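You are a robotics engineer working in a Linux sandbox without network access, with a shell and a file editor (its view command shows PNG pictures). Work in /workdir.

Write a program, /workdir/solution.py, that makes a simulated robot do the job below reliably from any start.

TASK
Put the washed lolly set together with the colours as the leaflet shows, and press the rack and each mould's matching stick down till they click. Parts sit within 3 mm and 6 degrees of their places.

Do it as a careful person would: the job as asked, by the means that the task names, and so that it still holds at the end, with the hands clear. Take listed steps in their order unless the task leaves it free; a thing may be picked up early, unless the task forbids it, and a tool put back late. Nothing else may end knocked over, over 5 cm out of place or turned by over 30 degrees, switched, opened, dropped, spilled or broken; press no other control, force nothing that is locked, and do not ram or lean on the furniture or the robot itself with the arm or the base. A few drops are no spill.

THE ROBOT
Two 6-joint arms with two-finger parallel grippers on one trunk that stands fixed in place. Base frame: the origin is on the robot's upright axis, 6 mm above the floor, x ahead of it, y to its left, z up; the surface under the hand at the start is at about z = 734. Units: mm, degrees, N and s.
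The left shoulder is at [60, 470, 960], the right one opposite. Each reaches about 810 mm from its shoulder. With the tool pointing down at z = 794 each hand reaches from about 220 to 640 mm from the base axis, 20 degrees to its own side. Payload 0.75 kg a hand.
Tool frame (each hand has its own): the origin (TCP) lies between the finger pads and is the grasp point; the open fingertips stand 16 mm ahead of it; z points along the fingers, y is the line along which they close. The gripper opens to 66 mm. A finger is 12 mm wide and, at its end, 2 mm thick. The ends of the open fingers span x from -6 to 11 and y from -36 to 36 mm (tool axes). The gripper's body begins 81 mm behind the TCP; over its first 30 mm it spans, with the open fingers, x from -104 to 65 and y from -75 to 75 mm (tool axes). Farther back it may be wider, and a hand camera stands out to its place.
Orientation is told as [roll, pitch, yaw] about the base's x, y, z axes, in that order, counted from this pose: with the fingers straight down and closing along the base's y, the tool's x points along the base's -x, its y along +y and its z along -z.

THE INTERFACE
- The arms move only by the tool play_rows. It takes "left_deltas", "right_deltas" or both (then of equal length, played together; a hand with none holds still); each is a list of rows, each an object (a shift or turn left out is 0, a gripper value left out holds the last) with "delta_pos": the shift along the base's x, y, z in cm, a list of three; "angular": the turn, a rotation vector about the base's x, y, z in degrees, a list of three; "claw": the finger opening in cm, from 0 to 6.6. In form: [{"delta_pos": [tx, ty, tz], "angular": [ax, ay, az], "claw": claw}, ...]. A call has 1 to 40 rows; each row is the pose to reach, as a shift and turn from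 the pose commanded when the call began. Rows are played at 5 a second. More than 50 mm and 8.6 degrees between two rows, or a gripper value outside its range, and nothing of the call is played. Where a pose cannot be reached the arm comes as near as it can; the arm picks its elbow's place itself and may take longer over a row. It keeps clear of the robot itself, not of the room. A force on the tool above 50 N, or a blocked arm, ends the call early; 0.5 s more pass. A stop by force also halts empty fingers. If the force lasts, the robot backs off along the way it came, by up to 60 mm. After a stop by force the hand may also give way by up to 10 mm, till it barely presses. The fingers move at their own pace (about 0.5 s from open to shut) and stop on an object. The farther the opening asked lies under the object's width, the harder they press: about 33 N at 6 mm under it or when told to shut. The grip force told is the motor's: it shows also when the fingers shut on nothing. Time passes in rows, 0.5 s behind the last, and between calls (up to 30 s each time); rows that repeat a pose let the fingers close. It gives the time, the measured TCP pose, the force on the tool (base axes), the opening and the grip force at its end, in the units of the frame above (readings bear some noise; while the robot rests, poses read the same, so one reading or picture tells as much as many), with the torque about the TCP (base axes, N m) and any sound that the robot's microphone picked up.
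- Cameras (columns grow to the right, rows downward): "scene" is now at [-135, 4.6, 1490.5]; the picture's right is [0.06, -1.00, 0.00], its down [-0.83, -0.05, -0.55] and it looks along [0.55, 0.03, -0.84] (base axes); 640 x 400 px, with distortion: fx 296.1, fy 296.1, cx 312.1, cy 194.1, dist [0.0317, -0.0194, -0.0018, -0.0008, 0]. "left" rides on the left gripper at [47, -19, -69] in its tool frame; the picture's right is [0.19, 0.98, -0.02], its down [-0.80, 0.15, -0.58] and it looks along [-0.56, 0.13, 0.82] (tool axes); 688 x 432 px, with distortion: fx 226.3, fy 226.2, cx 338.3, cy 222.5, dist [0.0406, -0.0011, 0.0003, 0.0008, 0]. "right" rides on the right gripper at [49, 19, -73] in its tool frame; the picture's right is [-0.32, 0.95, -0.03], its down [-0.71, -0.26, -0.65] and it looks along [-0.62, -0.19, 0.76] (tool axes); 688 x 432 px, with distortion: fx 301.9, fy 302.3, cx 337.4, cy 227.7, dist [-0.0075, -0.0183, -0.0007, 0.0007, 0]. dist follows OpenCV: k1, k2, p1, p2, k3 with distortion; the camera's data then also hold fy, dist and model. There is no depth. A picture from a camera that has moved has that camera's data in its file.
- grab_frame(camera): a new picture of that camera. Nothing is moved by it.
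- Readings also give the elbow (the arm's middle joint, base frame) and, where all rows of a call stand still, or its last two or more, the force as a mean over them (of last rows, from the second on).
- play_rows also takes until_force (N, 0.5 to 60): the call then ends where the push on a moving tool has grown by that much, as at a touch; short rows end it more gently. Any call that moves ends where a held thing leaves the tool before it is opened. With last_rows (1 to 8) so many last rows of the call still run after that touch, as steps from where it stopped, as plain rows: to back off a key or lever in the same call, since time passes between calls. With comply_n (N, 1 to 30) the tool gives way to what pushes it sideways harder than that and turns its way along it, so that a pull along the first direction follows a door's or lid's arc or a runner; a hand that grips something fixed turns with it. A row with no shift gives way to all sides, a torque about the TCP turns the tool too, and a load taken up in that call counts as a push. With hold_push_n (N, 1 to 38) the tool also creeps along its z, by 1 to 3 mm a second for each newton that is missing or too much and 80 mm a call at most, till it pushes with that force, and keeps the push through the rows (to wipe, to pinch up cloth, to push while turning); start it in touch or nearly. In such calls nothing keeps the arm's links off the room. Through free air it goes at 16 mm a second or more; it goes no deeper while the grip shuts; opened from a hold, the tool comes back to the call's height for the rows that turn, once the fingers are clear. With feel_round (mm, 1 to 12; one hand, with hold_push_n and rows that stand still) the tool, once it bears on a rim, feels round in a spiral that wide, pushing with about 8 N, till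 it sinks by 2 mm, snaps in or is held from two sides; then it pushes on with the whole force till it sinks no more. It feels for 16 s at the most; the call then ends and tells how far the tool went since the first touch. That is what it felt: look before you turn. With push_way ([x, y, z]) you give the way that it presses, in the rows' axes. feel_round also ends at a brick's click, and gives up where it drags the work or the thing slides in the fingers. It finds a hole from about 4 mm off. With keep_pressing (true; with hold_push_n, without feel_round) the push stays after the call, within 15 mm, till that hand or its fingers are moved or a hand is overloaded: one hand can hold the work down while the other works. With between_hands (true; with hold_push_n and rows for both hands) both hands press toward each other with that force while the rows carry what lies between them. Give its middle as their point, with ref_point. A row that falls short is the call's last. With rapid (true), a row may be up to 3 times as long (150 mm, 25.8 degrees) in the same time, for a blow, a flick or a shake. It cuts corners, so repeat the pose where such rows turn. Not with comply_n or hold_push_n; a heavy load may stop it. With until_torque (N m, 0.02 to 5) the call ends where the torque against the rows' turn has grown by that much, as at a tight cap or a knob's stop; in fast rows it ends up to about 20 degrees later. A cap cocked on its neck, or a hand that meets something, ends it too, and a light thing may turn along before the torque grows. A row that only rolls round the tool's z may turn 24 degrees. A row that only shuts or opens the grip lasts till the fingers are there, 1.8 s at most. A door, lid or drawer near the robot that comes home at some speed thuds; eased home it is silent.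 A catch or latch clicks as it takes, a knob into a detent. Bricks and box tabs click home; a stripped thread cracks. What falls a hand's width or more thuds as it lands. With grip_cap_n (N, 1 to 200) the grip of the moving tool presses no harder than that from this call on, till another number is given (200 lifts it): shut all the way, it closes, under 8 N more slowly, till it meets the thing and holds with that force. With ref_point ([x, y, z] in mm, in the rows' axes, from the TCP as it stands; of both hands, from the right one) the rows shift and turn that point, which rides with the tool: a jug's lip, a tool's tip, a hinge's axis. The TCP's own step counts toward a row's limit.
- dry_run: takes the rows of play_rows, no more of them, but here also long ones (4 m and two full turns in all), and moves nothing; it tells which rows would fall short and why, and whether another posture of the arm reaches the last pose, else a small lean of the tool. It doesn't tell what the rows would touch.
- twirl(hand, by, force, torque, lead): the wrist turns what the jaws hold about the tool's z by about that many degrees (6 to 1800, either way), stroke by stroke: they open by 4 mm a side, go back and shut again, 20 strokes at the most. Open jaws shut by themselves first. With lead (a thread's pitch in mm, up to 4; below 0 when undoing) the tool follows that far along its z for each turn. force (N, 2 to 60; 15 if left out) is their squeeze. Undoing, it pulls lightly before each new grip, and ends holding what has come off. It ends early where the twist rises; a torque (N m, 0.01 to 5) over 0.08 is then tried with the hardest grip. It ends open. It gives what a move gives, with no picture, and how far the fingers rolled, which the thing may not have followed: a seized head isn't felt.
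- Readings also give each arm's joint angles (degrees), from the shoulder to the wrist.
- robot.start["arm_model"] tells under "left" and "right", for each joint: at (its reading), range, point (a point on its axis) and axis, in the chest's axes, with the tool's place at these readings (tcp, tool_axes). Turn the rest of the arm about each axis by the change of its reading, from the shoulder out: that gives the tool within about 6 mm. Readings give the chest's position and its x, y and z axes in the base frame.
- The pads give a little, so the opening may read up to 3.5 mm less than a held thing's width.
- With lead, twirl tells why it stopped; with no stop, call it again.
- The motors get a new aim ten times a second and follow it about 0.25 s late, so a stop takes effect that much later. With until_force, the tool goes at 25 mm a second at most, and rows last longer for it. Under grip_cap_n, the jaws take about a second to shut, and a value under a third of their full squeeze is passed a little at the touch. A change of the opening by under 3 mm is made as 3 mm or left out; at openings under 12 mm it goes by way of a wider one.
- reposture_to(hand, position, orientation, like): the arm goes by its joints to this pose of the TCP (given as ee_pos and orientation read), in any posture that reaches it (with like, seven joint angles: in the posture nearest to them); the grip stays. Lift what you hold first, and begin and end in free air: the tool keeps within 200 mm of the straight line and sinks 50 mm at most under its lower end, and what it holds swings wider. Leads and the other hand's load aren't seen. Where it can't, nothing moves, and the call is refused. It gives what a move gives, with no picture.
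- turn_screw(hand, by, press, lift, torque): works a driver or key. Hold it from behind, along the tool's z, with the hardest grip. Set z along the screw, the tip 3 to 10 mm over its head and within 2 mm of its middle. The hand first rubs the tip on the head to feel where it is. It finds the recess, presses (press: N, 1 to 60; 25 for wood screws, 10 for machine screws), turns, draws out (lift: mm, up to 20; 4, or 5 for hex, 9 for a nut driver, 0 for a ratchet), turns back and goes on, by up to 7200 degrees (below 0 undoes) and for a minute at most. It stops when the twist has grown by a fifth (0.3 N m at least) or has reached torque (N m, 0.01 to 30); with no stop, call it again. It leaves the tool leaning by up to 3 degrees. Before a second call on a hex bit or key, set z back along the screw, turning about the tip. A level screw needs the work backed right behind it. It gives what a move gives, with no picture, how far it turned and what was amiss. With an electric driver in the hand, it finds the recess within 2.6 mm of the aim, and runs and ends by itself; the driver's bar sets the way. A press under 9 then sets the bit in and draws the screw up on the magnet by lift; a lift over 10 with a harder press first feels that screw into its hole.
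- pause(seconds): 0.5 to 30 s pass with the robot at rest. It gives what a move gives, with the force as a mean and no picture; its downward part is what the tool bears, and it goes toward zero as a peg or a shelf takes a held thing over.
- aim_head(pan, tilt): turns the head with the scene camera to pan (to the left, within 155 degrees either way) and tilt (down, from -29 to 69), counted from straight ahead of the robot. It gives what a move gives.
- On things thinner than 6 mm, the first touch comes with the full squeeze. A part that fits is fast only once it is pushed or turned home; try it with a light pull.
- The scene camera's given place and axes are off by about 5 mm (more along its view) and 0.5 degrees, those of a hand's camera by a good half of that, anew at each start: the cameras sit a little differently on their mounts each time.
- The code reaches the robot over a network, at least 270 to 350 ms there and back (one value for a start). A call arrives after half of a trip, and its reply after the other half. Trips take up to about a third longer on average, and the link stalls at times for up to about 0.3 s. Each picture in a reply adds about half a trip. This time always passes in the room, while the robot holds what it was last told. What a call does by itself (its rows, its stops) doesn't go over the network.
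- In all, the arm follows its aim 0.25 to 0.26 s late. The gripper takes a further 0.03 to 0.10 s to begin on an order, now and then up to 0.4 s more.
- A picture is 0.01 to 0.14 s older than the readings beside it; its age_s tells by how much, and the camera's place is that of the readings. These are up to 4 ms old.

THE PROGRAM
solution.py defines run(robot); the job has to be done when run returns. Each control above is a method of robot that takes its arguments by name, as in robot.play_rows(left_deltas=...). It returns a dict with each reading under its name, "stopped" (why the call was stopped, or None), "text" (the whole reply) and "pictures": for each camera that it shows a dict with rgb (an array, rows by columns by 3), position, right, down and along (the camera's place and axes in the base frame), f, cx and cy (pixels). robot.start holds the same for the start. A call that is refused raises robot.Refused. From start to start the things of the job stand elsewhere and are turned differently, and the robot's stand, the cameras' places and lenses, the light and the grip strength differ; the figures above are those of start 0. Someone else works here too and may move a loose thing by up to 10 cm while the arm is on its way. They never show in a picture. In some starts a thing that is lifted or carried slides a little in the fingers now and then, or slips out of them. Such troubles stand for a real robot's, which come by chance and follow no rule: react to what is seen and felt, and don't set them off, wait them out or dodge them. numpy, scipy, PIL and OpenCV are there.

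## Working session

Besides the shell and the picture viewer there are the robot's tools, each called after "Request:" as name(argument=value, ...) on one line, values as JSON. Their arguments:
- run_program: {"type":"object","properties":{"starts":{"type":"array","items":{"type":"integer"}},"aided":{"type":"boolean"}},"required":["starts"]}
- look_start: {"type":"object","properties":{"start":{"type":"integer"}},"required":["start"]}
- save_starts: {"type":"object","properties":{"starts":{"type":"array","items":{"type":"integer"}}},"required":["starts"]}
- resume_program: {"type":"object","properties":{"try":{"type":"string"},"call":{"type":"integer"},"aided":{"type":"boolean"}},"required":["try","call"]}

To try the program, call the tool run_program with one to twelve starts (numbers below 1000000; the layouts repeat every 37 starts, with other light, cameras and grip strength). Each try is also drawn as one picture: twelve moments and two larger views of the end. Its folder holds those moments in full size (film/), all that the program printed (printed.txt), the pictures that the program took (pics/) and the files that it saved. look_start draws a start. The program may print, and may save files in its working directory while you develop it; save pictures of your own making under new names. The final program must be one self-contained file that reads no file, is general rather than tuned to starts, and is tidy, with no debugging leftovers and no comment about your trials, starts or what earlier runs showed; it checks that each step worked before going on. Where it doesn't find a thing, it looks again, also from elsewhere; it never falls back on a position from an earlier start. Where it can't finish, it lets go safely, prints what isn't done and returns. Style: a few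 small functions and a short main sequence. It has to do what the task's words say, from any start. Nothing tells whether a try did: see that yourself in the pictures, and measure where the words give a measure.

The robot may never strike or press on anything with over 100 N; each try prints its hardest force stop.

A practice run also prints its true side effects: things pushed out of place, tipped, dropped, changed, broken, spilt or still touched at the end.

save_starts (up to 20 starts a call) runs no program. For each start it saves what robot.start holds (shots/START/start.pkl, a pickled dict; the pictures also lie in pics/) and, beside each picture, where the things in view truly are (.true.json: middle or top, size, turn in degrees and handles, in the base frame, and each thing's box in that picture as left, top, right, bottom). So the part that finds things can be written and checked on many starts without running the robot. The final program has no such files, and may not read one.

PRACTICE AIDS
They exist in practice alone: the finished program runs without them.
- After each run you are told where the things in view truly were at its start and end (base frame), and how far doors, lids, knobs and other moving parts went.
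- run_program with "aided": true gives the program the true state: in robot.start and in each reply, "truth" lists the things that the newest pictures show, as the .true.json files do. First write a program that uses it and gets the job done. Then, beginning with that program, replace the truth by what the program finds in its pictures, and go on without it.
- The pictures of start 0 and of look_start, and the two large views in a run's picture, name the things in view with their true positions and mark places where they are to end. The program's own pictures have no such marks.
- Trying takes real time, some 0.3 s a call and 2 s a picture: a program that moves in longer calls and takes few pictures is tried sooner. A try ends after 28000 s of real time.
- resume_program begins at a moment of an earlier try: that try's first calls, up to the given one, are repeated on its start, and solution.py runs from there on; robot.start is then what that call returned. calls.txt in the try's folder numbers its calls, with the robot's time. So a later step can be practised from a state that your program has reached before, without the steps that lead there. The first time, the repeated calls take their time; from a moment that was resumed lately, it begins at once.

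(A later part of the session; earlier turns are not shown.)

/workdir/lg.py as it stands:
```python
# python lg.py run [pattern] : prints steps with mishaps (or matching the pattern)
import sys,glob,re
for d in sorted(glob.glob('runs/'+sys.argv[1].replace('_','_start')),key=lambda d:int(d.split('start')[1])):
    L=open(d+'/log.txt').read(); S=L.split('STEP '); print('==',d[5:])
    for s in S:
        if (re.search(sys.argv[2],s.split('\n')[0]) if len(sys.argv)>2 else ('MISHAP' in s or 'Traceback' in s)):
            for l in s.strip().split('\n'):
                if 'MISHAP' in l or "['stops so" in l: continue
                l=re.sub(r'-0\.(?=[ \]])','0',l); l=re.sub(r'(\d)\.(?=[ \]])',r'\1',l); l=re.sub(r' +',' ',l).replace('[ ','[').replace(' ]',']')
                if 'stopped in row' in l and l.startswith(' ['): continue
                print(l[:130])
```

Request:
run_program(starts=[9,14,16,17,18,20,23,24,25,28])

```text
start 9: the program ran to its end; ended at 1803 s after 879 calls; force stops 5, the hardest at 50 N; side effects: none; picture: runs/031_start9/film.png
truly, at the start (base frame, mm): lolly stand middle [563.0, -59.0, 775.0], turned -114.0 degrees; purple lolly mould middle [575.0, 123.0, 775.0], turned -106.0 degrees; yellow lolly mould middle [601.0, 189.0, 775.0], turned 115.0 degrees; orange lolly mould middle [411.0, 256.0, 775.0], turned -68.0 degrees; green lolly mould middle [655.0, 64.0, 775.0], turned 75.0 degrees; blue lolly mould middle [384.0, 147.0, 775.0], turned -145.0 degrees; red lolly mould middle [479.0, 225.0, 775.0], turned 30.0 degrees; lolly rack middle [397.0, -17.0, 754.0], turned -119.0 degrees; purple lolly stick middle [273.0, -314.0, 761.0], turned 69.0 degrees; yellow lolly stick middle [562.0, -261.0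, 761.0], turned -96.0 degrees; orange lolly stick middle [289.0, -199.0, 761.0], turned -26.0 degrees; green lolly stick middle [557.0, -331.0, 761.0], turned -108.0 degrees; blue lolly stick middle [451.0, -199.0, 761.0], turned 54.0 degrees; red lolly stick middle [473.0, -365.0, 761.0], turned 54.0 degrees; green pump head middle [404.0, 376.0, 752.0], turned -51.0 degrees; pump collar middle [525.0, 325.0, 758.0], turned 71.0 degrees
truly, at the end (base frame, mm): lolly stand middle [398.0, -19.0, 775.0], turned -92.0 degrees; purple lolly mould middle [373.0, 37.0, 782.0], turned -92.0 degrees; yellow lolly mould middle [369.0, -19.0, 782.0], turned 87.0 degrees; orange lolly mould middle [368.0, -73.0, 782.0], turned 89.0 degrees; green lolly mould middle [428.0, 35.0, 782.0], turned 87.0 degrees; blue lolly mould middle [427.0, -19.0, 782.0], turned 88.0 degrees; red lolly mould middle [423.0, -77.0, 782.0], turned 88.0 degrees; lolly rack middle [398.0, -19.0, 810.0], turned -92.0 degrees; purple lolly stick middle [373.0, 38.0, 807.0], turned 88.0 degrees; yellow lolly stick middle [369.0, -19.0, 808.0], turned 86.0 degrees; orange lolly stick middle [368.0, -74.0, 808.0], turned 87.0 degrees; green lolly stick middle [428.0, 36.0, 807.0], turned -92.0 degrees; blue lolly stick middle [427.0, -20.0, 808.0], turned 86.0 degrees; red lolly stick middle [423.0, -77.0, 807.0], turned -92.0 degrees; green pump head middle [404.0, 376.0, 752.0], turned -51.0 degrees; crank grip middle [449.0, -436.0, 755.0], turned 66.0 degrees
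MB 345 real 2483 cpu 221 mishaps 5 The lolly set is put together.

start 14: the program ran to its end; ended at 1939 s after 933 calls; force stops 2, the hardest at 50 N; side effects: none; picture: runs/031_start14/film.png
truly, at the start (base frame, mm): lolly stand middle [597.0, -67.0, 770.0], turned -92.0 degrees; purple lolly mould middle [359.0, 104.0, 770.0], turned 13.0 degrees; yellow lolly mould middle [584.0, 192.0, 770.0], turned 174.0 degrees; orange lolly mould middle [484.0, 256.0, 770.0], turned -23.0 degrees; green lolly mould middle [680.0, 188.0, 770.0], turned -69.0 degrees; blue lolly mould middle [414.0, 174.0, 770.0], turned 112.0 degrees; red lolly mould middle [542.0, 120.0, 770.0], turned -159.0 degrees; lolly rack middle [430.0, -60.0, 748.0], turned -104.0 degrees; purple lolly stick middle [412.0, -307.0, 783.0], turned -22.0 degrees; yellow lolly stick middle [476.0, 97.0, 755.0], turned -5.0 degrees; orange lolly stick middle [354.0, -184.0, 754.0], turned -168.0 degrees; green lolly stick middle [328.0, -329.0, 755.0], turned -48.0 degrees; blue lolly stick middle [667.0, -227.0, 755.0], turned -72.0 degrees; red lolly stick middle [663.0, -322.0, 755.0], turned 154.0 degrees; green pump head middle [371.0, 311.0, 745.0], turned -108.0 degrees; stick block middle [493.0, -280.0, 750.0], turned -99.0 degrees
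truly, at the end (base frame, mm): lolly stand middle [375.0, -59.0, 770.0], turned -95.0 degrees; purple lolly mould middle [350.0, 4.0, 778.0], turned -95.0 degrees; yellow lolly mould middle [346.0, -58.0, 778.0], turned 85.0 degrees; orange lolly mould middle [338.0, -115.0, 778.0], turned -95.0 degrees; green lolly mould middle [409.0, -2.0, 778.0], turned -95.0 degrees; blue lolly mould middle [405.0, -62.0, 778.0], turned -96.0 degrees; red lolly mould middle [399.0, -123.0, 778.0], turned 85.0 degrees; lolly rack middle [375.0, -59.0, 808.0], turned -95.0 degrees; purple lolly stick middle [350.0, 3.0, 806.0], turned -95.0 degrees; yellow lolly stick middle [345.0, -58.0, 806.0], turned 85.0 degrees; orange lolly stick middle [338.0, -116.0, 805.0], turned 85.0 degrees; green lolly stick middle [409.0, -2.0, 806.0], turned 86.0 degrees; blue lolly stick middle [405.0, -63.0, 806.0], turned -96.0 degrees; red lolly stick middle [399.0, -123.0, 806.0], turned -96.0 degrees; pump collar middle [452.0, 405.0, 750.0], turned 86.0 degrees; drip grid middle [405.0, 555.0, 745.0], turned -75.0 degrees
MB 319 real 2570 cpu 226 mishaps 5 The lolly set is put together.

start 16: the program ran to its end; ended at 1294 s after 594 calls; force stops 0; side effects: none; picture: runs/031_start16/film.png
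truly, at the start (base frame, mm): lolly stand middle [544.0, -43.0, 765.0], turned -101.0 degrees; yellow lolly mould middle [704.0, 246.0, 764.0], turned 164.0 degrees; green lolly mould middle [564.0, 230.0, 764.0], turned 138.0 degrees; red lolly mould middle [541.0, 114.0, 764.0], turned 63.0 degrees; purple lolly mould middle [373.0, 226.0, 764.0], turned 52.0 degrees; orange lolly mould middle [607.0, 100.0, 764.0], turned -127.0 degrees; blue lolly mould middle [655.0, 170.0, 764.0], turned 128.0 degrees; lolly rack middle [384.0, 50.0, 743.0], turned 87.0 degrees; yellow lolly stick middle [377.0, -120.0, 750.0], turned -118.0 degrees; green lolly stick middle [484.0, -329.0, 777.0], turned -20.0 degrees; red lolly stick middle [543.0, -203.0, 750.0], turned -164.0 degrees; purple lolly stick middle [282.0, -237.0, 750.0], turned -18.0 degrees; orange lolly stick middle [607.0, -279.0, 750.0], turned -173.0 degrees; blue lolly stick middle [550.0, -308.0, 750.0], turned 151.0 degrees; drip grid middle [409.0, 613.0, 740.0], turned -97.0 degrees; stick block middle [422.0, -273.0, 745.0], turned -104.0 degrees
truly, at the end (base frame, mm): lolly stand middle [357.0, -24.0, 765.0], turned -103.0 degrees; yellow lolly mould middle [342.0, 41.0, 772.0], turned 77.0 degrees; green lolly mould middle [329.0, -17.0, 772.0], turned 75.0 degrees; red lolly mould middle [314.0, -74.0, 772.0], turned 76.0 degrees; purple lolly mould middle [400.0, 27.0, 772.0], turned -102.0 degrees; orange lolly mould middle [387.0, -32.0, 772.0], turned -104.0 degrees; blue lolly mould middle [373.0, -87.0, 772.0], turned 76.0 degrees; lolly rack middle [357.0, -24.0, 802.0], turned 77.0 degrees; yellow lolly stick middle [342.0, 40.0, 799.0], turned 77.0 degrees; green lolly stick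 middle [329.0, -18.0, 800.0], turned -105.0 degrees; red lolly stick middle [315.0, -74.0, 799.0], turned -104.0 degrees; purple lolly stick middle [400.0, 27.0, 799.0], turned -103.0 degrees; orange lolly stick middle [386.0, -33.0, 800.0], turned -104.0 degrees; blue lolly stick middle [373.0, -87.0, 800.0], turned 76.0 degrees; crank grip middle [389.0, -448.0, 744.0], turned 48.0 degrees; green pump head middle [357.0, 430.0, 741.0], turned -132.0 degrees
MB 346 real 1706 cpu 211 mishaps 0 The lolly set is put together.

start 17: the program ran to its end; ended at 1309 s after 602 calls; force stops 1, the hardest at 52 N; side effects: none; picture: runs/031_start17/film.png
truly, at the start (base frame, mm): lolly stand middle [535.0, 21.0, 777.0], turned -82.0 degrees; purple lolly mould middle [487.0, 252.0, 776.0], turned 82.0 degrees; yellow lolly mould middle [554.0, 188.0, 776.0], turned 66.0 degrees; orange lolly mould middle [323.0, 302.0, 776.0], turned 38.0 degrees; green lolly mould middle [391.0, 316.0, 776.0], turned -15.0 degrees; blue lolly mould middle [354.0, 233.0, 776.0], turned 91.0 degrees; red lolly mould middle [609.0, 227.0, 776.0], turned 128.0 degrees; lolly rack middle [354.0, 61.0, 755.0], turned -84.0 degrees; purple lolly stick middle [550.0, -117.0, 762.0], turned 69.0 degrees; yellow lolly stick middle [418.0, -126.0, 762.0], turned -61.0 degrees; orange lolly stick middle [532.0, -292.0, 762.0], turned -115.0 degrees; green lolly stick middle [347.0, -257.0, 762.0], turned -11.0 degrees; blue lolly stick middle [332.0, -172.0, 762.0], turned -32.0 degrees; red lolly stick middle [658.0, -220.0, 762.0], turned -96.0 degrees; stick block middle [477.0, -209.0, 757.0], turned -86.0 degrees; green pump head middle [299.0, 383.0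, 753.0], turned -18.0 degrees
truly, at the end (base frame, mm): lolly stand middle [354.0, 71.0, 777.0], turned -84.0 degrees; purple lolly mould middle [319.0, 125.0, 784.0], turned -84.0 degrees; yellow lolly mould middle [324.0, 69.0, 784.0], turned 96.0 degrees; orange lolly mould middle [330.0, 11.0, 784.0], turned 96.0 degrees; green lolly mould middle [376.0, 131.0, 784.0], turned 96.0 degrees; blue lolly mould middle [384.0, 73.0, 784.0], turned -84.0 degrees; red lolly mould middle [388.0, 17.0, 784.0], turned 96.0 degrees; lolly rack middle [354.0, 71.0, 813.0], turned -84.0 degrees; purple lolly stick middle [319.0, 126.0, 811.0], turned 96.0 degrees; yellow lolly stick middle [323.0, 70.0, 811.0], turned 96.0 degrees; orange lolly stick middle [330.0, 10.0, 810.0], turned 96.0 degrees; green lolly stick middle [376.0, 132.0, 811.0], turned -84.0 degrees; blue lolly stick middle [383.0, 74.0, 811.0], turned -84.0 degrees; red lolly stick middle [387.0, 18.0, 811.0], turned -84.0 degrees; pump collar middle [369.0, 501.0, 758.0], turned 116.0 degrees; green pump head middle [299.0, 383.0, 753.0], turned -18.0 degrees
MB 344 real 1765 cpu 176 mishaps 2 The lolly set is put together.

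start 18: the program ran to its end; ended at 1292 s after 608 calls; force stops 0; side effects: none; picture: runs/031_start18/film.png
truly, at the start (base frame, mm): lolly stand middle [570.0, -13.0, 785.0], turned -96.0 degrees; yellow lolly mould middle [476.0, 216.0, 784.0], turned -124.0 degrees; green lolly mould middle [620.0, 144.0, 784.0], turned -4.0 degrees; red lolly mould middle [576.0, 212.0, 784.0], turned 14.0 degrees; purple lolly mould middle [688.0, 195.0, 784.0], turned 104.0 degrees; orange lolly mould middle [402.0, 337.0, 784.0], turned 129.0 degrees; blue lolly mould middle [496.0, 314.0, 784.0], turned -33.0 degrees; lolly rack middle [406.0, 67.0, 762.0], turned -103.0 degrees; yellow lolly stick middle [596.0, -220.0, 769.0], turned 47.0 degrees; green lolly stick middle [465.0, -118.0, 769.0], turned -96.0 degrees; red lolly stick middle [454.0, -267.0, 784.0], turned -53.0 degrees; purple lolly stick middle [323.0, -109.0, 769.0], turned -21.0 degrees; orange lolly stick middle [292.0, -202.0, 769.0], turned -45.0 degrees; blue lolly stick middle [567.0, -266.0, 769.0], turned 113.0 degrees; stick block middle [437.0, -200.0, 764.0], turned -101.0 degrees; green pump head middle [444.0, 410.0, 759.0], turned -27.0 degrees
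truly, at the end (base frame, mm): lolly stand middle [471.0, -4.0, 785.0], turned -91.0 degrees; yellow lolly mould middle [441.0, 58.0, 792.0], turned 91.0 degrees; green lolly mould middle [439.0, -3.0, 792.0], turned -91.0 degrees; red lolly mould middle [439.0, -66.0, 792.0], turned -90.0 degrees; purple lolly mould middle [501.0, 58.0, 792.0], turned 89.0 degrees; orange lolly mould middle [501.0, -5.0, 792.0], turned -91.0 degrees; blue lolly mould middle [500.0, -66.0, 792.0], turned -90.0 degrees; lolly rack middle [471.0, -4.0, 823.0], turned -91.0 degrees; yellow lolly stick middle [441.0, 58.0, 820.0], turned 90.0 degrees; green lolly stick middle [439.0, -3.0, 820.0], turned 87.0 degrees; red lolly stick middle [439.0, -66.0, 820.0], turned -91.0 degrees; purple lolly stick middle [501.0, 58.0, 820.0], turned -91.0 degrees; orange lolly stick middle [501.0, -5.0, 820.0], turned -90.0 degrees; blue lolly stick middle [500.0, -66.0, 820.0], turned -91.0 degrees; drive plate middle [309.0, -456.0, 776.0], turned -160.0 degrees; crank grip middle [392.0, -383.0, 762.0], turned 68.0 degrees
MB 343 real 1628 cpu 209 mishaps 0 The lolly set is put together.

start 20: the program ran to its end; ended at 1193 s after 548 calls; force stops 0; side effects: none; picture: runs/031_start20/film.png
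truly, at the start (base frame, mm): lolly stand middle [531.0, 44.0, 773.0], turned -85.0 degrees; orange lolly mould middle [505.0, 235.0, 773.0], turned 102.0 degrees; blue lolly mould middle [356.0, 300.0, 773.0], turned 52.0 degrees; green lolly mould middle [285.0, 197.0, 773.0], turned 75.0 degrees; purple lolly mould middle [382.0, 228.0, 773.0], turned -128.0 degrees; yellow lolly mould middle [426.0, 313.0, 773.0], turned -173.0 degrees; red lolly mould middle [440.0, 234.0, 773.0], turned 108.0 degrees; lolly rack middle [346.0, 20.0, 752.0], turned -87.0 degrees; orange lolly stick middle [316.0, -145.0, 759.0], turned -169.0 degrees; blue lolly stick middle [442.0, -293.0, 759.0], turned -87.0 degrees; green lolly stick middle [605.0, -125.0, 759.0], turned 40.0 degrees; purple lolly stick middle [317.0, -266.0, 759.0], turned -38.0 degrees; yellow lolly stick middle [399.0, -167.0, 785.0], turned 89.0 degrees; red lolly stick middle [694.0, -241.0, 759.0], turned -30.0 degrees; stick block middle [475.0, -192.0, 754.0], turned -80.0 degrees; pump collar middle [323.0, 355.0, 756.0], turned 101.0 degrees
truly, at the end (base frame, mm): lolly stand middle [348.0, 40.0, 773.0], turned -85.0 degrees; orange lolly mould middle [314.0, 94.0, 780.0], turned 95.0 degrees; blue lolly mould middle [319.0, 38.0, 780.0], turned -85.0 degrees; green lolly mould middle [326.0, -20.0, 780.0], turned 96.0 degrees; purple lolly mould middle [371.0, 98.0, 780.0], turned 95.0 degrees; yellow lolly mould middle [377.0, 43.0, 780.0], turned -84.0 degrees; red lolly mould middle [381.0, -14.0, 780.0], turned 97.0 degrees; lolly rack middle [348.0, 40.0, 808.0], turned -85.0 degrees; orange lolly stick middle [314.0, 94.0, 806.0], turned -87.0 degrees; blue lolly stick middle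 [319.0, 37.0, 806.0], turned 94.0 degrees; green lolly stick middle [326.0, -19.0, 806.0], turned 96.0 degrees; purple lolly stick middle [371.0, 97.0, 806.0], turned -86.0 degrees; yellow lolly stick middle [376.0, 44.0, 806.0], turned 95.0 degrees; red lolly stick middle [381.0, -15.0, 806.0], turned -85.0 degrees; pump collar middle [353.0, 487.0, 756.0], turned 86.0 degrees; green pump head middle [317.0, 426.0, 750.0], turned -57.0 degrees
MB 346 real 1604 cpu 159 mishaps 0 The lolly set is put together.

start 23: the program ran to its end; ended at 1484 s after 668 calls; force stops 0; side effects: none; picture: runs/031_start23/film.png
truly, at the start (base frame, mm): lolly stand middle [583.0, -8.0, 781.0], turned 97.0 degrees; purple lolly mould middle [500.0, 264.0, 781.0], turned 118.0 degrees; yellow lolly mould middle [544.0, 119.0, 781.0], turned 4.0 degrees; orange lolly mould middle [472.0, 187.0, 781.0], turned -175.0 degrees; green lolly mould middle [266.0, 246.0, 781.0], turned 80.0 degrees; blue lolly mould middle [409.0, 127.0, 781.0], turned 3.0 degrees; red lolly mould middle [292.0, 80.0, 781.0], turned 15.0 degrees; lolly rack middle [386.0, -64.0, 757.0], turned -81.0 degrees; purple lolly stick middle [378.0, -349.0, 765.0], turned 167.0 degrees; yellow lolly stick middle [348.0, -230.0, 765.0], turned 168.0 degrees; orange lolly stick middle [515.0, -322.0, 795.0], turned 155.0 degrees; green lolly stick middle [645.0, -188.0, 765.0], turned -153.0 degrees; blue lolly stick middle [517.0, -170.0, 765.0], turned -113.0 degrees; red lolly stick middle [671.0, -276.0, 765.0], turned -156.0 degrees; pump collar middle [360.0, 281.0, 759.0], turned 92.0 degrees; stick block middle [507.0, -280.0, 760.0], turned -79.0 degrees
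truly, at the end (base frame, mm): lolly stand middle [357.0, 19.0, 781.0], turned 90.0 degrees; purple lolly mould middle [325.0, 82.0, 789.0], turned 89.0 degrees; yellow lolly mould middle [325.0, 18.0, 789.0], turned -91.0 degrees; orange lolly mould middle [324.0, -45.0, 789.0], turned 89.0 degrees; green lolly mould middle [389.0, 81.0, 789.0], turned -91.0 degrees; blue lolly mould middle [388.0, 19.0, 789.0], turned -91.0 degrees; red lolly mould middle [387.0, -45.0, 789.0], turned 89.0 degrees; lolly rack middle [357.0, 19.0, 821.0], turned -91.0 degrees; purple lolly stick middle [325.0, 82.0, 818.0], turned 89.0 degrees; yellow lolly stick middle [325.0, 18.0, 818.0], turned 89.0 degrees; orange lolly stick middle [324.0, -45.0, 818.0], turned 90.0 degrees; green lolly stick middle [389.0, 81.0, 818.0], turned 89.0 degrees; blue lolly stick middle [388.0, 19.0, 818.0], turned -90.0 degrees; red lolly stick middle [387.0, -45.0, 818.0], turned -92.0 degrees; pump collar middle [346.0, 434.0, 759.0], turned 113.0 degrees; pump barrel middle [518.0, 431.0, 799.0], turned -74.0 degrees
MB 347 real 1734 cpu 217 mishaps 2 The lolly set is put together.

start 24: the program ran to its end; ended at 1233 s after 564 calls; force stops 0; side effects: none; picture: runs/031_start24/film.png
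truly, at the start (base frame, mm): lolly stand middle [603.0, 41.0, 774.0], turned -105.0 degrees; orange lolly mould middle [342.0, 197.0, 773.0], turned 104.0 degrees; blue lolly mould middle [668.0, 367.0, 773.0], turned -103.0 degrees; green lolly mould middle [390.0, 299.0, 773.0], turned 0.0 degrees; purple lolly mould middle [505.0, 243.0, 773.0], turned 109.0 degrees; yellow lolly mould middle [439.0, 172.0, 773.0], turned -25.0 degrees; red lolly mould middle [589.0, 212.0, 773.0], turned 79.0 degrees; lolly rack middle [407.0, 27.0, 751.0], turned -98.0 degrees; orange lolly stick middle [416.0, -128.0, 758.0], turned -85.0 degrees; blue lolly stick middle [663.0, -205.0, 758.0], turned -62.0 degrees; green lolly stick middle [484.0, -297.0, 758.0], turned -110.0 degrees; purple lolly stick middle [354.0, -144.0, 758.0], turned 162.0 degrees; yellow lolly stick middle [393.0, -230.0, 776.0], turned -155.0 degrees; red lolly stick middle [604.0, -137.0, 765.0], turned -38.0 degrees; pump collar middle [435.0, 382.0, 754.0], turned 81.0 degrees; green pump head middle [336.0, 408.0, 748.0], turned -64.0 degrees
truly, at the end (base frame, mm): lolly stand middle [384.0, 41.0, 774.0], turned -90.0 degrees; orange lolly mould middle [352.0, 102.0, 781.0], turned 90.0 degrees; blue lolly mould middle [355.0, 39.0, 781.0], turned 90.0 degrees; green lolly mould middle [353.0, -19.0, 781.0], turned 90.0 degrees; purple lolly mould middle [414.0, 101.0, 781.0], turned 91.0 degrees; yellow lolly mould middle [413.0, 40.0, 781.0], turned 90.0 degrees; red lolly mould middle [414.0, -20.0, 781.0], turned 91.0 degrees; lolly rack middle [384.0, 41.0, 811.0], turned -90.0 degrees; orange lolly stick middle [352.0, 102.0, 808.0], turned 89.0 degrees; blue lolly stick middle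 [355.0, 39.0, 809.0], turned 89.0 degrees; green lolly stick middle [353.0, -19.0, 808.0], turned 89.0 degrees; purple lolly stick middle [414.0, 101.0, 809.0], turned -90.0 degrees; yellow lolly stick middle [413.0, 40.0, 808.0], turned -89.0 degrees; red lolly stick middle [414.0, -19.0, 808.0], turned -88.0 degrees; green pump head middle [336.0, 408.0, 748.0], turned -64.0 degrees; pump collar middle [426.0, 475.0, 754.0], turned 64.0 degrees
MB 345 real 1758 cpu 221 mishaps 0 The lolly set is put together.

start 25: the program ran to its end; ended at 1222 s after 540 calls; force stops 0; side effects: none; picture: runs/031_start25/film.png
truly, at the start (base frame, mm): lolly stand middle [547.0, -3.0, 765.0], turned -65.0 degrees; orange lolly mould middle [571.0, 294.0, 764.0], turned 65.0 degrees; blue lolly mould middle [502.0, 211.0, 764.0], turned -167.0 degrees; green lolly mould middle [344.0, 242.0, 764.0], turned -77.0 degrees; purple lolly mould middle [570.0, 212.0, 764.0], turned 97.0 degrees; yellow lolly mould middle [283.0, 258.0, 764.0], turned -172.0 degrees; red lolly mould middle [422.0, 274.0, 764.0], turned 123.0 degrees; lolly rack middle [381.0, 17.0, 744.0], turned -68.0 degrees; orange lolly stick middle [314.0, -285.0, 751.0], turned 77.0 degrees; blue lolly stick middle [363.0, -160.0, 751.0], turned -115.0 degrees; green lolly stick middle [561.0, -141.0, 745.0], turned -69.0 degrees; purple lolly stick middle [336.0, -343.0, 751.0], turned 70.0 degrees; yellow lolly stick middle [284.0, -167.0, 751.0], turned 7.0 degrees; red lolly stick middle [625.0, -202.0, 751.0], turned -144.0 degrees; stick block middle [445.0, -245.0, 746.0], turned -86.0 degrees; pump collar middle [342.0, 323.0, 748.0], turned 108.0 degrees
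truly, at the end (base frame, mm): lolly stand middle [354.0, 18.0, 765.0], turned -89.0 degrees; orange lolly mould middle [325.0, 72.0, 772.0], turned -89.0 degrees; blue lolly mould middle [326.0, 17.0, 772.0], turned -88.0 degrees; green lolly mould middle [326.0, -38.0, 772.0], turned 91.0 degrees; purple lolly mould middle [381.0, 73.0, 772.0], turned 91.0 degrees; yellow lolly mould middle [382.0, 17.0, 772.0], turned 91.0 degrees; red lolly mould middle [382.0, -36.0, 772.0], turned -88.0 degrees; lolly rack middle [354.0, 18.0, 800.0], turned -89.0 degrees; orange lolly stick middle [325.0, 71.0, 797.0], turned 90.0 degrees; blue lolly stick middle [326.0, 17.0, 797.0], turned 90.0 degrees; green lolly stick middle [326.0, -38.0, 797.0], turned -89.0 degrees; purple lolly stick middle [381.0, 73.0, 797.0], turned -89.0 degrees; yellow lolly stick middle [382.0, 18.0, 797.0], turned 91.0 degrees; red lolly stick middle [382.0, -36.0, 797.0], turned -89.0 degrees; pump barrel middle [478.0, 403.0, 787.0], turned -111.0 degrees; pump barrel middle [460.0, 359.0, 787.0], turned -111.0 degrees
MB 345 real 1712 cpu 226 mishaps 0 The lolly set is put together.

start 28: the program ran to its end; ended at 1501 s after 699 calls; force stops 1, the hardest at 50 N; side effects: none; picture: runs/031_start28/film.png
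truly, at the start (base frame, mm): lolly stand middle [504.0, -57.0, 781.0], turned 81.0 degrees; green lolly mould middle [554.0, 86.0, 780.0], turned 94.0 degrees; purple lolly mould middle [389.0, 139.0, 780.0], turned -9.0 degrees; red lolly mould middle [414.0, 223.0, 780.0], turned 45.0 degrees; orange lolly mould middle [510.0, 196.0, 780.0], turned 28.0 degrees; yellow lolly mould middle [690.0, 128.0, 780.0], turned 165.0 degrees; blue lolly mould middle [477.0, 123.0, 780.0], turned 42.0 degrees; lolly rack middle [347.0, -31.0, 759.0], turned -106.0 degrees; green lolly stick middle [469.0, -213.0, 766.0], turned -107.0 degrees; purple lolly stick middle [320.0, -296.0, 793.0], turned -6.0 degrees; red lolly stick middle [583.0, -379.0, 766.0], turned -94.0 degrees; orange lolly stick middle [224.0, -295.0, 766.0], turned -93.0 degrees; yellow lolly stick middle [377.0, -359.0, 766.0], turned 68.0 degrees; blue lolly stick middle [563.0, -271.0, 766.0], turned -17.0 degrees; stick block middle [400.0, -280.0, 761.0], turned -107.0 degrees; pump collar middle [505.0, 282.0, 762.0], turned 26.0 degrees
truly, at the end (base frame, mm): lolly stand middle [350.0, -40.0, 781.0], turned 81.0 degrees; green lolly mould middle [329.0, 21.0, 788.0], turned 81.0 degrees; purple lolly mould middle [321.0, -37.0, 788.0], turned 81.0 degrees; red lolly mould middle [313.0, -93.0, 788.0], turned -99.0 degrees; orange lolly mould middle [387.0, 12.0, 788.0], turned -99.0 degrees; yellow lolly mould middle [379.0, -44.0, 788.0], turned 81.0 degrees; blue lolly mould middle [371.0, -103.0, 788.0], turned -99.0 degrees; lolly rack middle [350.0, -40.0, 817.0], turned -99.0 degrees; green lolly stick middle [329.0, 22.0, 814.0], turned -99.0 degrees; purple lolly stick middle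 [321.0, -37.0, 814.0], turned -99.0 degrees; red lolly stick middle [313.0, -93.0, 814.0], turned 80.0 degrees; orange lolly stick middle [387.0, 12.0, 814.0], turned -100.0 degrees; yellow lolly stick middle [379.0, -45.0, 814.0], turned 81.0 degrees; blue lolly stick middle [371.0, -102.0, 814.0], turned -99.0 degrees; crank grip middle [372.0, -499.0, 761.0], turned 102.0 degrees; drive plate middle [273.0, -544.0, 775.0], turned -104.0 degrees
MB 345 real 2112 cpu 221 mishaps 2 The lolly set is put together.
```

```bash
cd /workdir; python lg.py '031_*' | grep -v '^ see' | cut -c1-110 | head -230
```

```text
== 031_start9
put_in blue stick 358 787.5
 pick blue stick right 25.0 689 [0 0.2 -1 436.4 -185.1 777.2]
 shut right blue stick 5.9 7.2 0 [-1 1.6 -0.4 -0.1 -0.1 0.1] 366 805.0
 meet 12.9 11 [0.6 0.6 0.6]
 shut left blue stick 9.9 11.2 0 [-1.1 0.7 -0.3 -0.4 -0.3 0.2] 377 837.1
 push 0 [1.2 -0.1 25.9] [-3 5 5]
 push 4 [1.4 -0.6 23] [4 -5 7]
 push 4 [1.3 -0.5 22.4] [5 -5 9]
 push 8 [1.4 -0.4 21.5] [5 -7 12]
 push 12 [0.2 1.7 15.1] [6 -7 12]
 push 12 [-1.5 4.3 5.2] [4 -4 12]
 push 12 [-0.2 1.7 2.8] [3 -4 18]
 push 12 [0.1 1.3 2.8] [2 -2 17]
 push 16 [0.4 1.2 2.5] [7 -9 22]
 push 20 [0.4 1.2 2.4] [3 -4 23]
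 push 24 [-0.1 1.5 0] [6 -7 25]
 push 24 [-0.2 1.6 -0.1] [6 -7 26]
 push 28 [-0.3 1.8 -0.2] [14 -17 30]
 push 32 [-0.5 2 -0.3] [10 -12 32]
 push 36 [-0.4 2.3 -0.5] [14 -16 35]
 pressed False [2.5 0.8 -0.1 0.1 0.4 0] [-3.8 4.3 1.9]
 search blue stick [424.3 -15 822.2] 3 0.91 [0 -0.2 1 423.5 -12.9 818.4] 416
 push 0 [0 -0.3 5.6] [3 2 4]
 push 0 [0.3 -0.5 2.5] [2 4 7]
 push 0 [0.7 -0.4 2.4] [3 4 8]
 push 4 [1.1 -0.4 2.4] [-3 -5 13]
 push 8 [1 -0.6 2.3] [-4 -5 16]
 push 12 [1 -0.7 2.4] [5 8 20]
 push 16 [1 -0.8 2.4] [6 7 22]
 push 20 [1 -0.9 2.3] [1 3 27]
 push 24 [0.9 -1 2.3] [10 13 32]
 push 28 [0.9 -1.2 2.3] [8 10 34]
 push 32 [0.9 -1.3 2.2] [14 17 42]
 press_home blue stick False
the blue stick hasn't clicked
 search blue stick [423.8 -12.6 822.2] 3 0.95 [0 -0.2 1 424 -13 818.5] 440
SEATED blue stick [4 1.1 3.7 0.6 -9.9 1.1] 440 944.8
 pick blue stick right 13.4 1138 [0 0.3 -0.9 424.1 -21.2 841.5]
 shut right blue stick 9.9 11.2 0 [-1.3 0.2 0.1 0.1 -0.1 0.2] 447 966.7
 push 0 [2.2 0.9 28.3] [1 1 5]
 push 4 [2 0.8 26.7] [4 4 5]
 push 4 [1.9 0.8 24.8] [3 4 6]
 push 4 [2 0.5 21.6] [2 2 6]
 push 4 [1 -0.5 14.4] [4 3 3]
 push 4 [1.6 -0.1 7.4] [3 3 4]
 push 4 [2 0.1 2.6] [2 4 4]
 [466 t996.2] None ['heard: snap']
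 push 4 [1.8 0.9 0.8] [4 6 10]
 pressed True [1.4 -1.9 0.7 0 -0.3 0.1] [-7.2 -7.8 5.6]
SEATED blue stick [0.4 -0.9 1.2 0 -0.2 -0.5] 471 1001.9
put_in red stick 471 1001.9
 pick red stick right 30.0 939 [0.4 0.6 -0.7 456.8 -354.7 775.2]
 shut right red stick 5.9 7.2 0 [-0.5 0.2 -0.8 0.1 0 0.4] 477 1022.4
 meet 14.8 1134 [0.6 0.6 0.6]
 shut left red stick 9.9 11.2 0 [0.2 -0.4 -0.7 -0.2 0.1 0.2] 486 1042.6
 push 0 [0 1.4 23.6] [3 -4 2]
 push 0 [-0.3 1.8 21.2] [8 -10 9]
 push 0 [0.1 1.5 21.2] [5 -6 7]
 push 4 [-0.1 1.3 19.6] [10 -12 12]
 push 4 [-0.2 1.3 19.6] [4 -3 10]
 push 8 [-0.5 1.7 17.2] [1 -2 9]
 push 8 [-0.8 2.6 13.7] [7 -8 11]
 push 8 [-2 4.4 4.1] [3 -5 7]
 push 8 [-1.6 2.7 2] [9 -10 16]
 push 8 [-1.5 2.6 2] [8 -12 16]
 push 12 [-1.5 2.6 2] [8 -12 19]
 push 16 [-1.6 2.6 2] [1 -2 20]
 push 20 [-1.6 2.7 1.9] [9 -11 24]
 push 24 [-2.2 3.4 0.3] [-2 -1 24]
 push 24 [-2.2 3.6 0.2] [-1 1 25]
 push 28 [-2.2 3.6 0.2] [10 -15 29]
 push 32 [-2.2 3.6 0.1] [15 -19 31]
 pressed False [3.3 2.8 0.4 0.5 0.1 0] [-3.7 3.6 -0.1]
 search red stick [421.9 -69.5 822.2] 3 0.94 [0 -0.2 1 422.5 -68.7 818.4] 527
 push 0 [1.3 -1.4 4.8] [0 2 4]
 push 0 [2.3 -1.2 2.3] [2 2 8]
 push 0 [2.5 -1.1 2.4] [1 0 7]
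 push 4 [3.2 -1.2 2.3] [2 2 12]
 push 8 [2 -1.2 2] [-2 -2 16]
 push 12 [1.9 -1.3 2.1] [6 7 21]
 push 16 [2 -1.4 2] [4 6 24]
 push 20 [1.9 -1.6 2] [8 9 29]
 push 24 [1.7 -1.8 2] [5 5 32]
 push 28 [1.8 -2.5 1.8] [13 11 33]
 push 32 [2.1 -2.8 1.8] [6 4 37]
 [545 t1148.5] None ['heard: pop']
 push 36 [2.3 -3.3 1.6] [13 11 38]
the right arm stopped: stopped in row 2 (right hand): the force on the tool passed its limit at 50 N (the read
 search red stick [422.7 -68.6 822.2] 3 0.96 [0 0 1 423.9 -71.3 815.6] 555
SEATED red stick [1.4 0.6 0.7 2.3 -2.8 -0.6] 555 1164.9
 pick red stick right 12.2 9 [0 0 -1 424.9 -69.5 840.3]
 shut right red stick 9.9 11.2 0 [-0.1 0.1 0.8 -0.1 0.3 0] 564 1180.4
 push 0 [0.7 -0.3 29.8] [2 3 3]
 push 0 [0.2 -0.7 27.3] [2 4 4]
 push 0 [0.2 -0.7 24.6] [4 2 3]
 push 0 [0.2 -0.8 21.4] [2 2 4]
 push 0 [0.2 -0.6 18.3] [2 3 3]
 push 0 [0.3 -0.8 14.9] [2 1 3]
 push 0 [0.3 -0.6 11.3] [2 3 4]
 push 0 [0.7 -0.6 9.3] [2 2 3]
 push 0 [0.4 -0.5 6.5] [3 2 2]
 push 0 [0.7 -0.4 4.7] [3 2 4]
 push 0 [-0.3 -1.6 1.5] [3 4 5]
 push 0 [-0.2 -1.5 1.3] [5 5 8]
 push 4 [-0.1 -1.1 0.3] [-2 -3 11]
 push 8 [-0.2 -1.2 0.4] [5 4 14]
 push 12 [-0.1 -1.2 0.4] [4 6 16]
 push 16 [0 -1.6 -0.1] [-4 -6 16]
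 push 20 [0 -1.7 -0.2] [2 1 20]
 push 24 [-0.1 -1.8 -0.2] [6 5 24]
 push 28 [-0.6 -2.6 -4.3] [8 8 23]
 push 28 [-0.7 -2.8 -5] [8 7 23]
 push 32 [-0.6 -3 -5.4] [14 13 33]
 push 36 [-0.6 -3 -5.3] [7 4 32]
 push 40 [-0.6 -3.1 -5.3] [6 4 35]
 push 44 [-0.7 -3.2 -5.3] [13 11 40]
 pressed False [3 -1.1 -5.6 -0.3 -0.1 -0.1] [5.3 5.2 8.7]
 [605 t1245.8] None ['heard: snap']
SEATED red stick [1.8 -1 0 -0.3 -0.1 -0.1] 608 1248.1
put_in purple stick 608 1248.1
 pick purple stick right 23.5 683 [-0.4 -0.2 -0.9 266.3 -306.4 775.2]
 shut right purple stick 5.9 7.2 0 [-0.6 0.2 0.3 0.3 -0.1 0.1] 614 1265.0
 meet 10.1 9 [0.2 0.9 0.4]
the purple stick is not where it was
 search purple stick [409.9 -1.9 936.7] 3 0.75 [0.3 0.9 0.3 409.8 -2 936.8] 629
 meet 9.8 1137 [0 1 0.1]
 shut left purple stick 9.9 11.2 0 [-0.1 -0.2 -0.4 0.2 0.4 0] 639 1331.0
 ROUTE left 0.09 641
 push 0 [0.7 -0.8 26.6] [-2 2 4]
 push 0 [0.9 -1.6 25.1] [0 -4 5]
 push 4 [0.6 -1.1 21.9] [0 -2 7]
 push 4 [0.8 -0.9 21.1] [1 -4 7]
 push 8 [0.8 -0.5 15.4] [3 -5 8]
 push 8 [0.9 0.6 8.9] [2 -5 8]
 push 8 [0.9 0.4 4.1] [3 -6 11]
 [658 t1372.1] None ['heard: snap']
 push 8 [0.8 0.1 0.5] [5 -8 15]
 pressed True [0 0.9 0.7 0.1 -0.1 0] [-4.6 4.1 8.2]
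SEATED purple stick [-0.2 0.7 1 0.1 -0.1 0] 663 1376.7
put_in orange stick 705 1458.5
 pick orange stick right 25.1 426 [-0.4 0.3 -0.9 300.6 -187.1 775.7]
 shut right orange stick 5.9 7.2 0 [0.5 0.9 -0.2 -0.2 -0.1 0.3] 711 1475.8
 meet 13.1 7 [0.5 0.8 0.4]
 ROUTE right 0.4 712
 shut left orange stick 9.9 11.2 0 [0.8 -1 -0.5 0.1 -0.1 -0.2] 722 1508.3
 ROUTE left 0.4 724
 push 0 [0 0.5 23.7] [5 -8 5]
 push 0 [0.2 0.6 19.2] [6 -10 7]
 push 0 [0.6 0.1 19.1] [3 -6 9]
 push 4 [0.6 0.1 18.8] [1 -3 9]
 push 8 [-0.1 1.5 12.5] [4 -7 10]
 push 8 [-1.4 3.7 2.4] [3 -7 8]
 push 8 [-0.6 1.9 0] [4 -6 14]
 push 8 [-0.7 1.9 0] [2 -3 13]
 push 12 [-0.7 1.9 -0.1] [2 -4 16]
 push 16 [-0.6 1.8 -0.2] [7 -12 22]
 push 20 [-0.7 1.8 -0.5] [8 -13 25]
 push 24 [-1.2 1.9 -0.8] [6 -14 26]
 push 28 [-1.6 3.1 -1.9] [1 -4 24]
 push 32 [-1.5 3.7 -2.7] [4 -7 31]
 push 36 [-1.4 3.7 -2.8] [6 -12 37]
 pressed False [-3.9 -1.8 -2.5 -0.8 0.2 0.2] [1 -1.1 2.8]
 search orange stick [366.4 -67.9 822.2] 3 0.97 [0 -0.1 1 366.6 -67.6 818.4] 757
 push 0 [1 -0.2 5.6] [0 1 3]
 push 0 [1.5 0.3 2.7] [2 4 10]
 push 0 [2.7 0.3 2.6] [2 2 12]
 push 4 [3.2 0.2 2.6] [2 2 16]
 push 8 [3.2 0.1 2.5] [2 2 18]
 push 12 [3 0 2.4] [3 5 25]
 push 16 [1.8 -0.1 2.6] [0 0 26]
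 push 20 [1.8 -0.1 2.6] [4 7 30]
 push 24 [1.6 -0.4 2.6] [4 7 32]
 push 28 [1.6 -0.4 2.6] [5 9 37]
 push 32 [1.6 -0.5 2.6] [7 11 42]
 press_home orange stick False
the orange stick hasn't clicked
 search orange stick [367 -67.1 822.2] 3 0.91 [0 -0.2 1 366.7 -67 818.1] 781
SEATED orange stick [-4.3 -1.5 3.3 -0.6 10.2 -0.2] 781 1617.9
 pick orange stick right 11.5 1137 [0 0.2 -1 366.8 -68.4 843]
 shut right orange stick 9.9 11.2 0 [2.2 1.3 0.6 0.2 0.6 0.1] 788 1631.9
 push 0 [-0.3 -0.4 26.8] [2 4 4]
 push 0 [-0.2 -0.6 24] [1 1 5]
 push 0 [0 -0.1 22] [1 4 8]
 push 0 [0 0 21.6] [0 3 8]
 push 4 [0.3 -0.2 20.2] [0 0 10]
 push 8 [0.3 -0.7 14.1] [4 5 10]
 push 8 [-1.5 -3.4 4.4] [3 5 11]
 push 8 [-0.5 -1.3 2.1] [2 3 16]
 push 8 [-0.2 -1.1 2] [3 4 21]
 push 12 [-0.2 -0.9 1.7] [-5 -6 19]
 push 16 [-0.1 -0.7 1.9] [3 2 22]
 push 20 [-0.2 -0.9 0.9] [2 4 25]
 push 24 [-0.4 -1.2 -1] [2 2 24]
 push 24 [-0.4 -1.2 -1.1] [2 0 25]
 push 28 [-0.3 -1.3 -1.4] [3 3 32]
 push 32 [-0.4 -1.4 -1.4] [9 11 38]
 push 36 [-0.4 -1.5 -1.4] [7 9 40]
 pressed False [1 -0.5 -1.5 0.1 0.8 -0.3] [0.9 2.5 6.2]
 search orange stick [367.3 -72.6 822.2] 3 0.95 [0 0.2 1 366.9 -74.4 818.2] 823
 push 0 [0 -0.3 5.3] [1 4 3]
 push 0 [1 0.3 3.1] [3 3 7]
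 push 0 [1.5 0.5 3] [3 4 10]
 push 4 [1.9 0.3 2.6] [-4 -4 13]
 push 8 [1.9 0.3 2.7] [-2 -1 16]
 push 12 [2 0.2 2.7] [5 6 23]
 push 16 [2 0.2 2.7] [6 9 27]
 push 20 [2.1 0.1 2.7] [2 3 27]
 push 24 [2.1 0 2.7] [6 9 33]
 push 28 [2 -0.1 2.6] [8 10 38]
 push 32 [1 -0.5 2.7] [1 3 42]
 push 36 [0.8 -0.6 2.7] [5 8 45]
 press_home orange stick False
the orange stick hasn't clicked
 search orange stick [367 -74.2 822.2] 3 0.96 [0 0.2 1 367.5 -74.9 818.3] 849
SEATED orange stick [2.8 -0.2 3.5 0.3 -9.1 -1.3] 849 1746.1
 pick orange stick right 13.7 10 [0 0 -1 367.3 -75.1 842.7]
 shut right orange stick 9.9 11.2 0 [-0.7 -0.6 -0.5 0.2 0.1 0.1] 855 1757.6
 push 0 [-0.2 -0.9 26.7] [-2 -5 4]
 push 0 [0 0.4 23.2] [-1 -1 4]
 push 0 [1 1.3 22.3] [2 2 7]
 push 4 [0.7 1.2 20.8] [-1 0 9]
 push 8 [0.3 0.6 15.7] [4 5 10]
 push 8 [0.4 -0.4 9.3] [3 2 8]
 push 8 [0.4 -0.7 3.1] [4 3 9]
 [872 t1785.1] None ['heard: snap']
 push 8 [0.2 -0.2 0.4] [3 2 13]
 pressed True [0.1 0.1 0.3 -0.2 0.1 0] [-0.6 -0.6 7.3]
SEATED orange stick [-0.2 -0.2 1 -0.2 0 -0.2] 877 1790.3
== 031_start14
```

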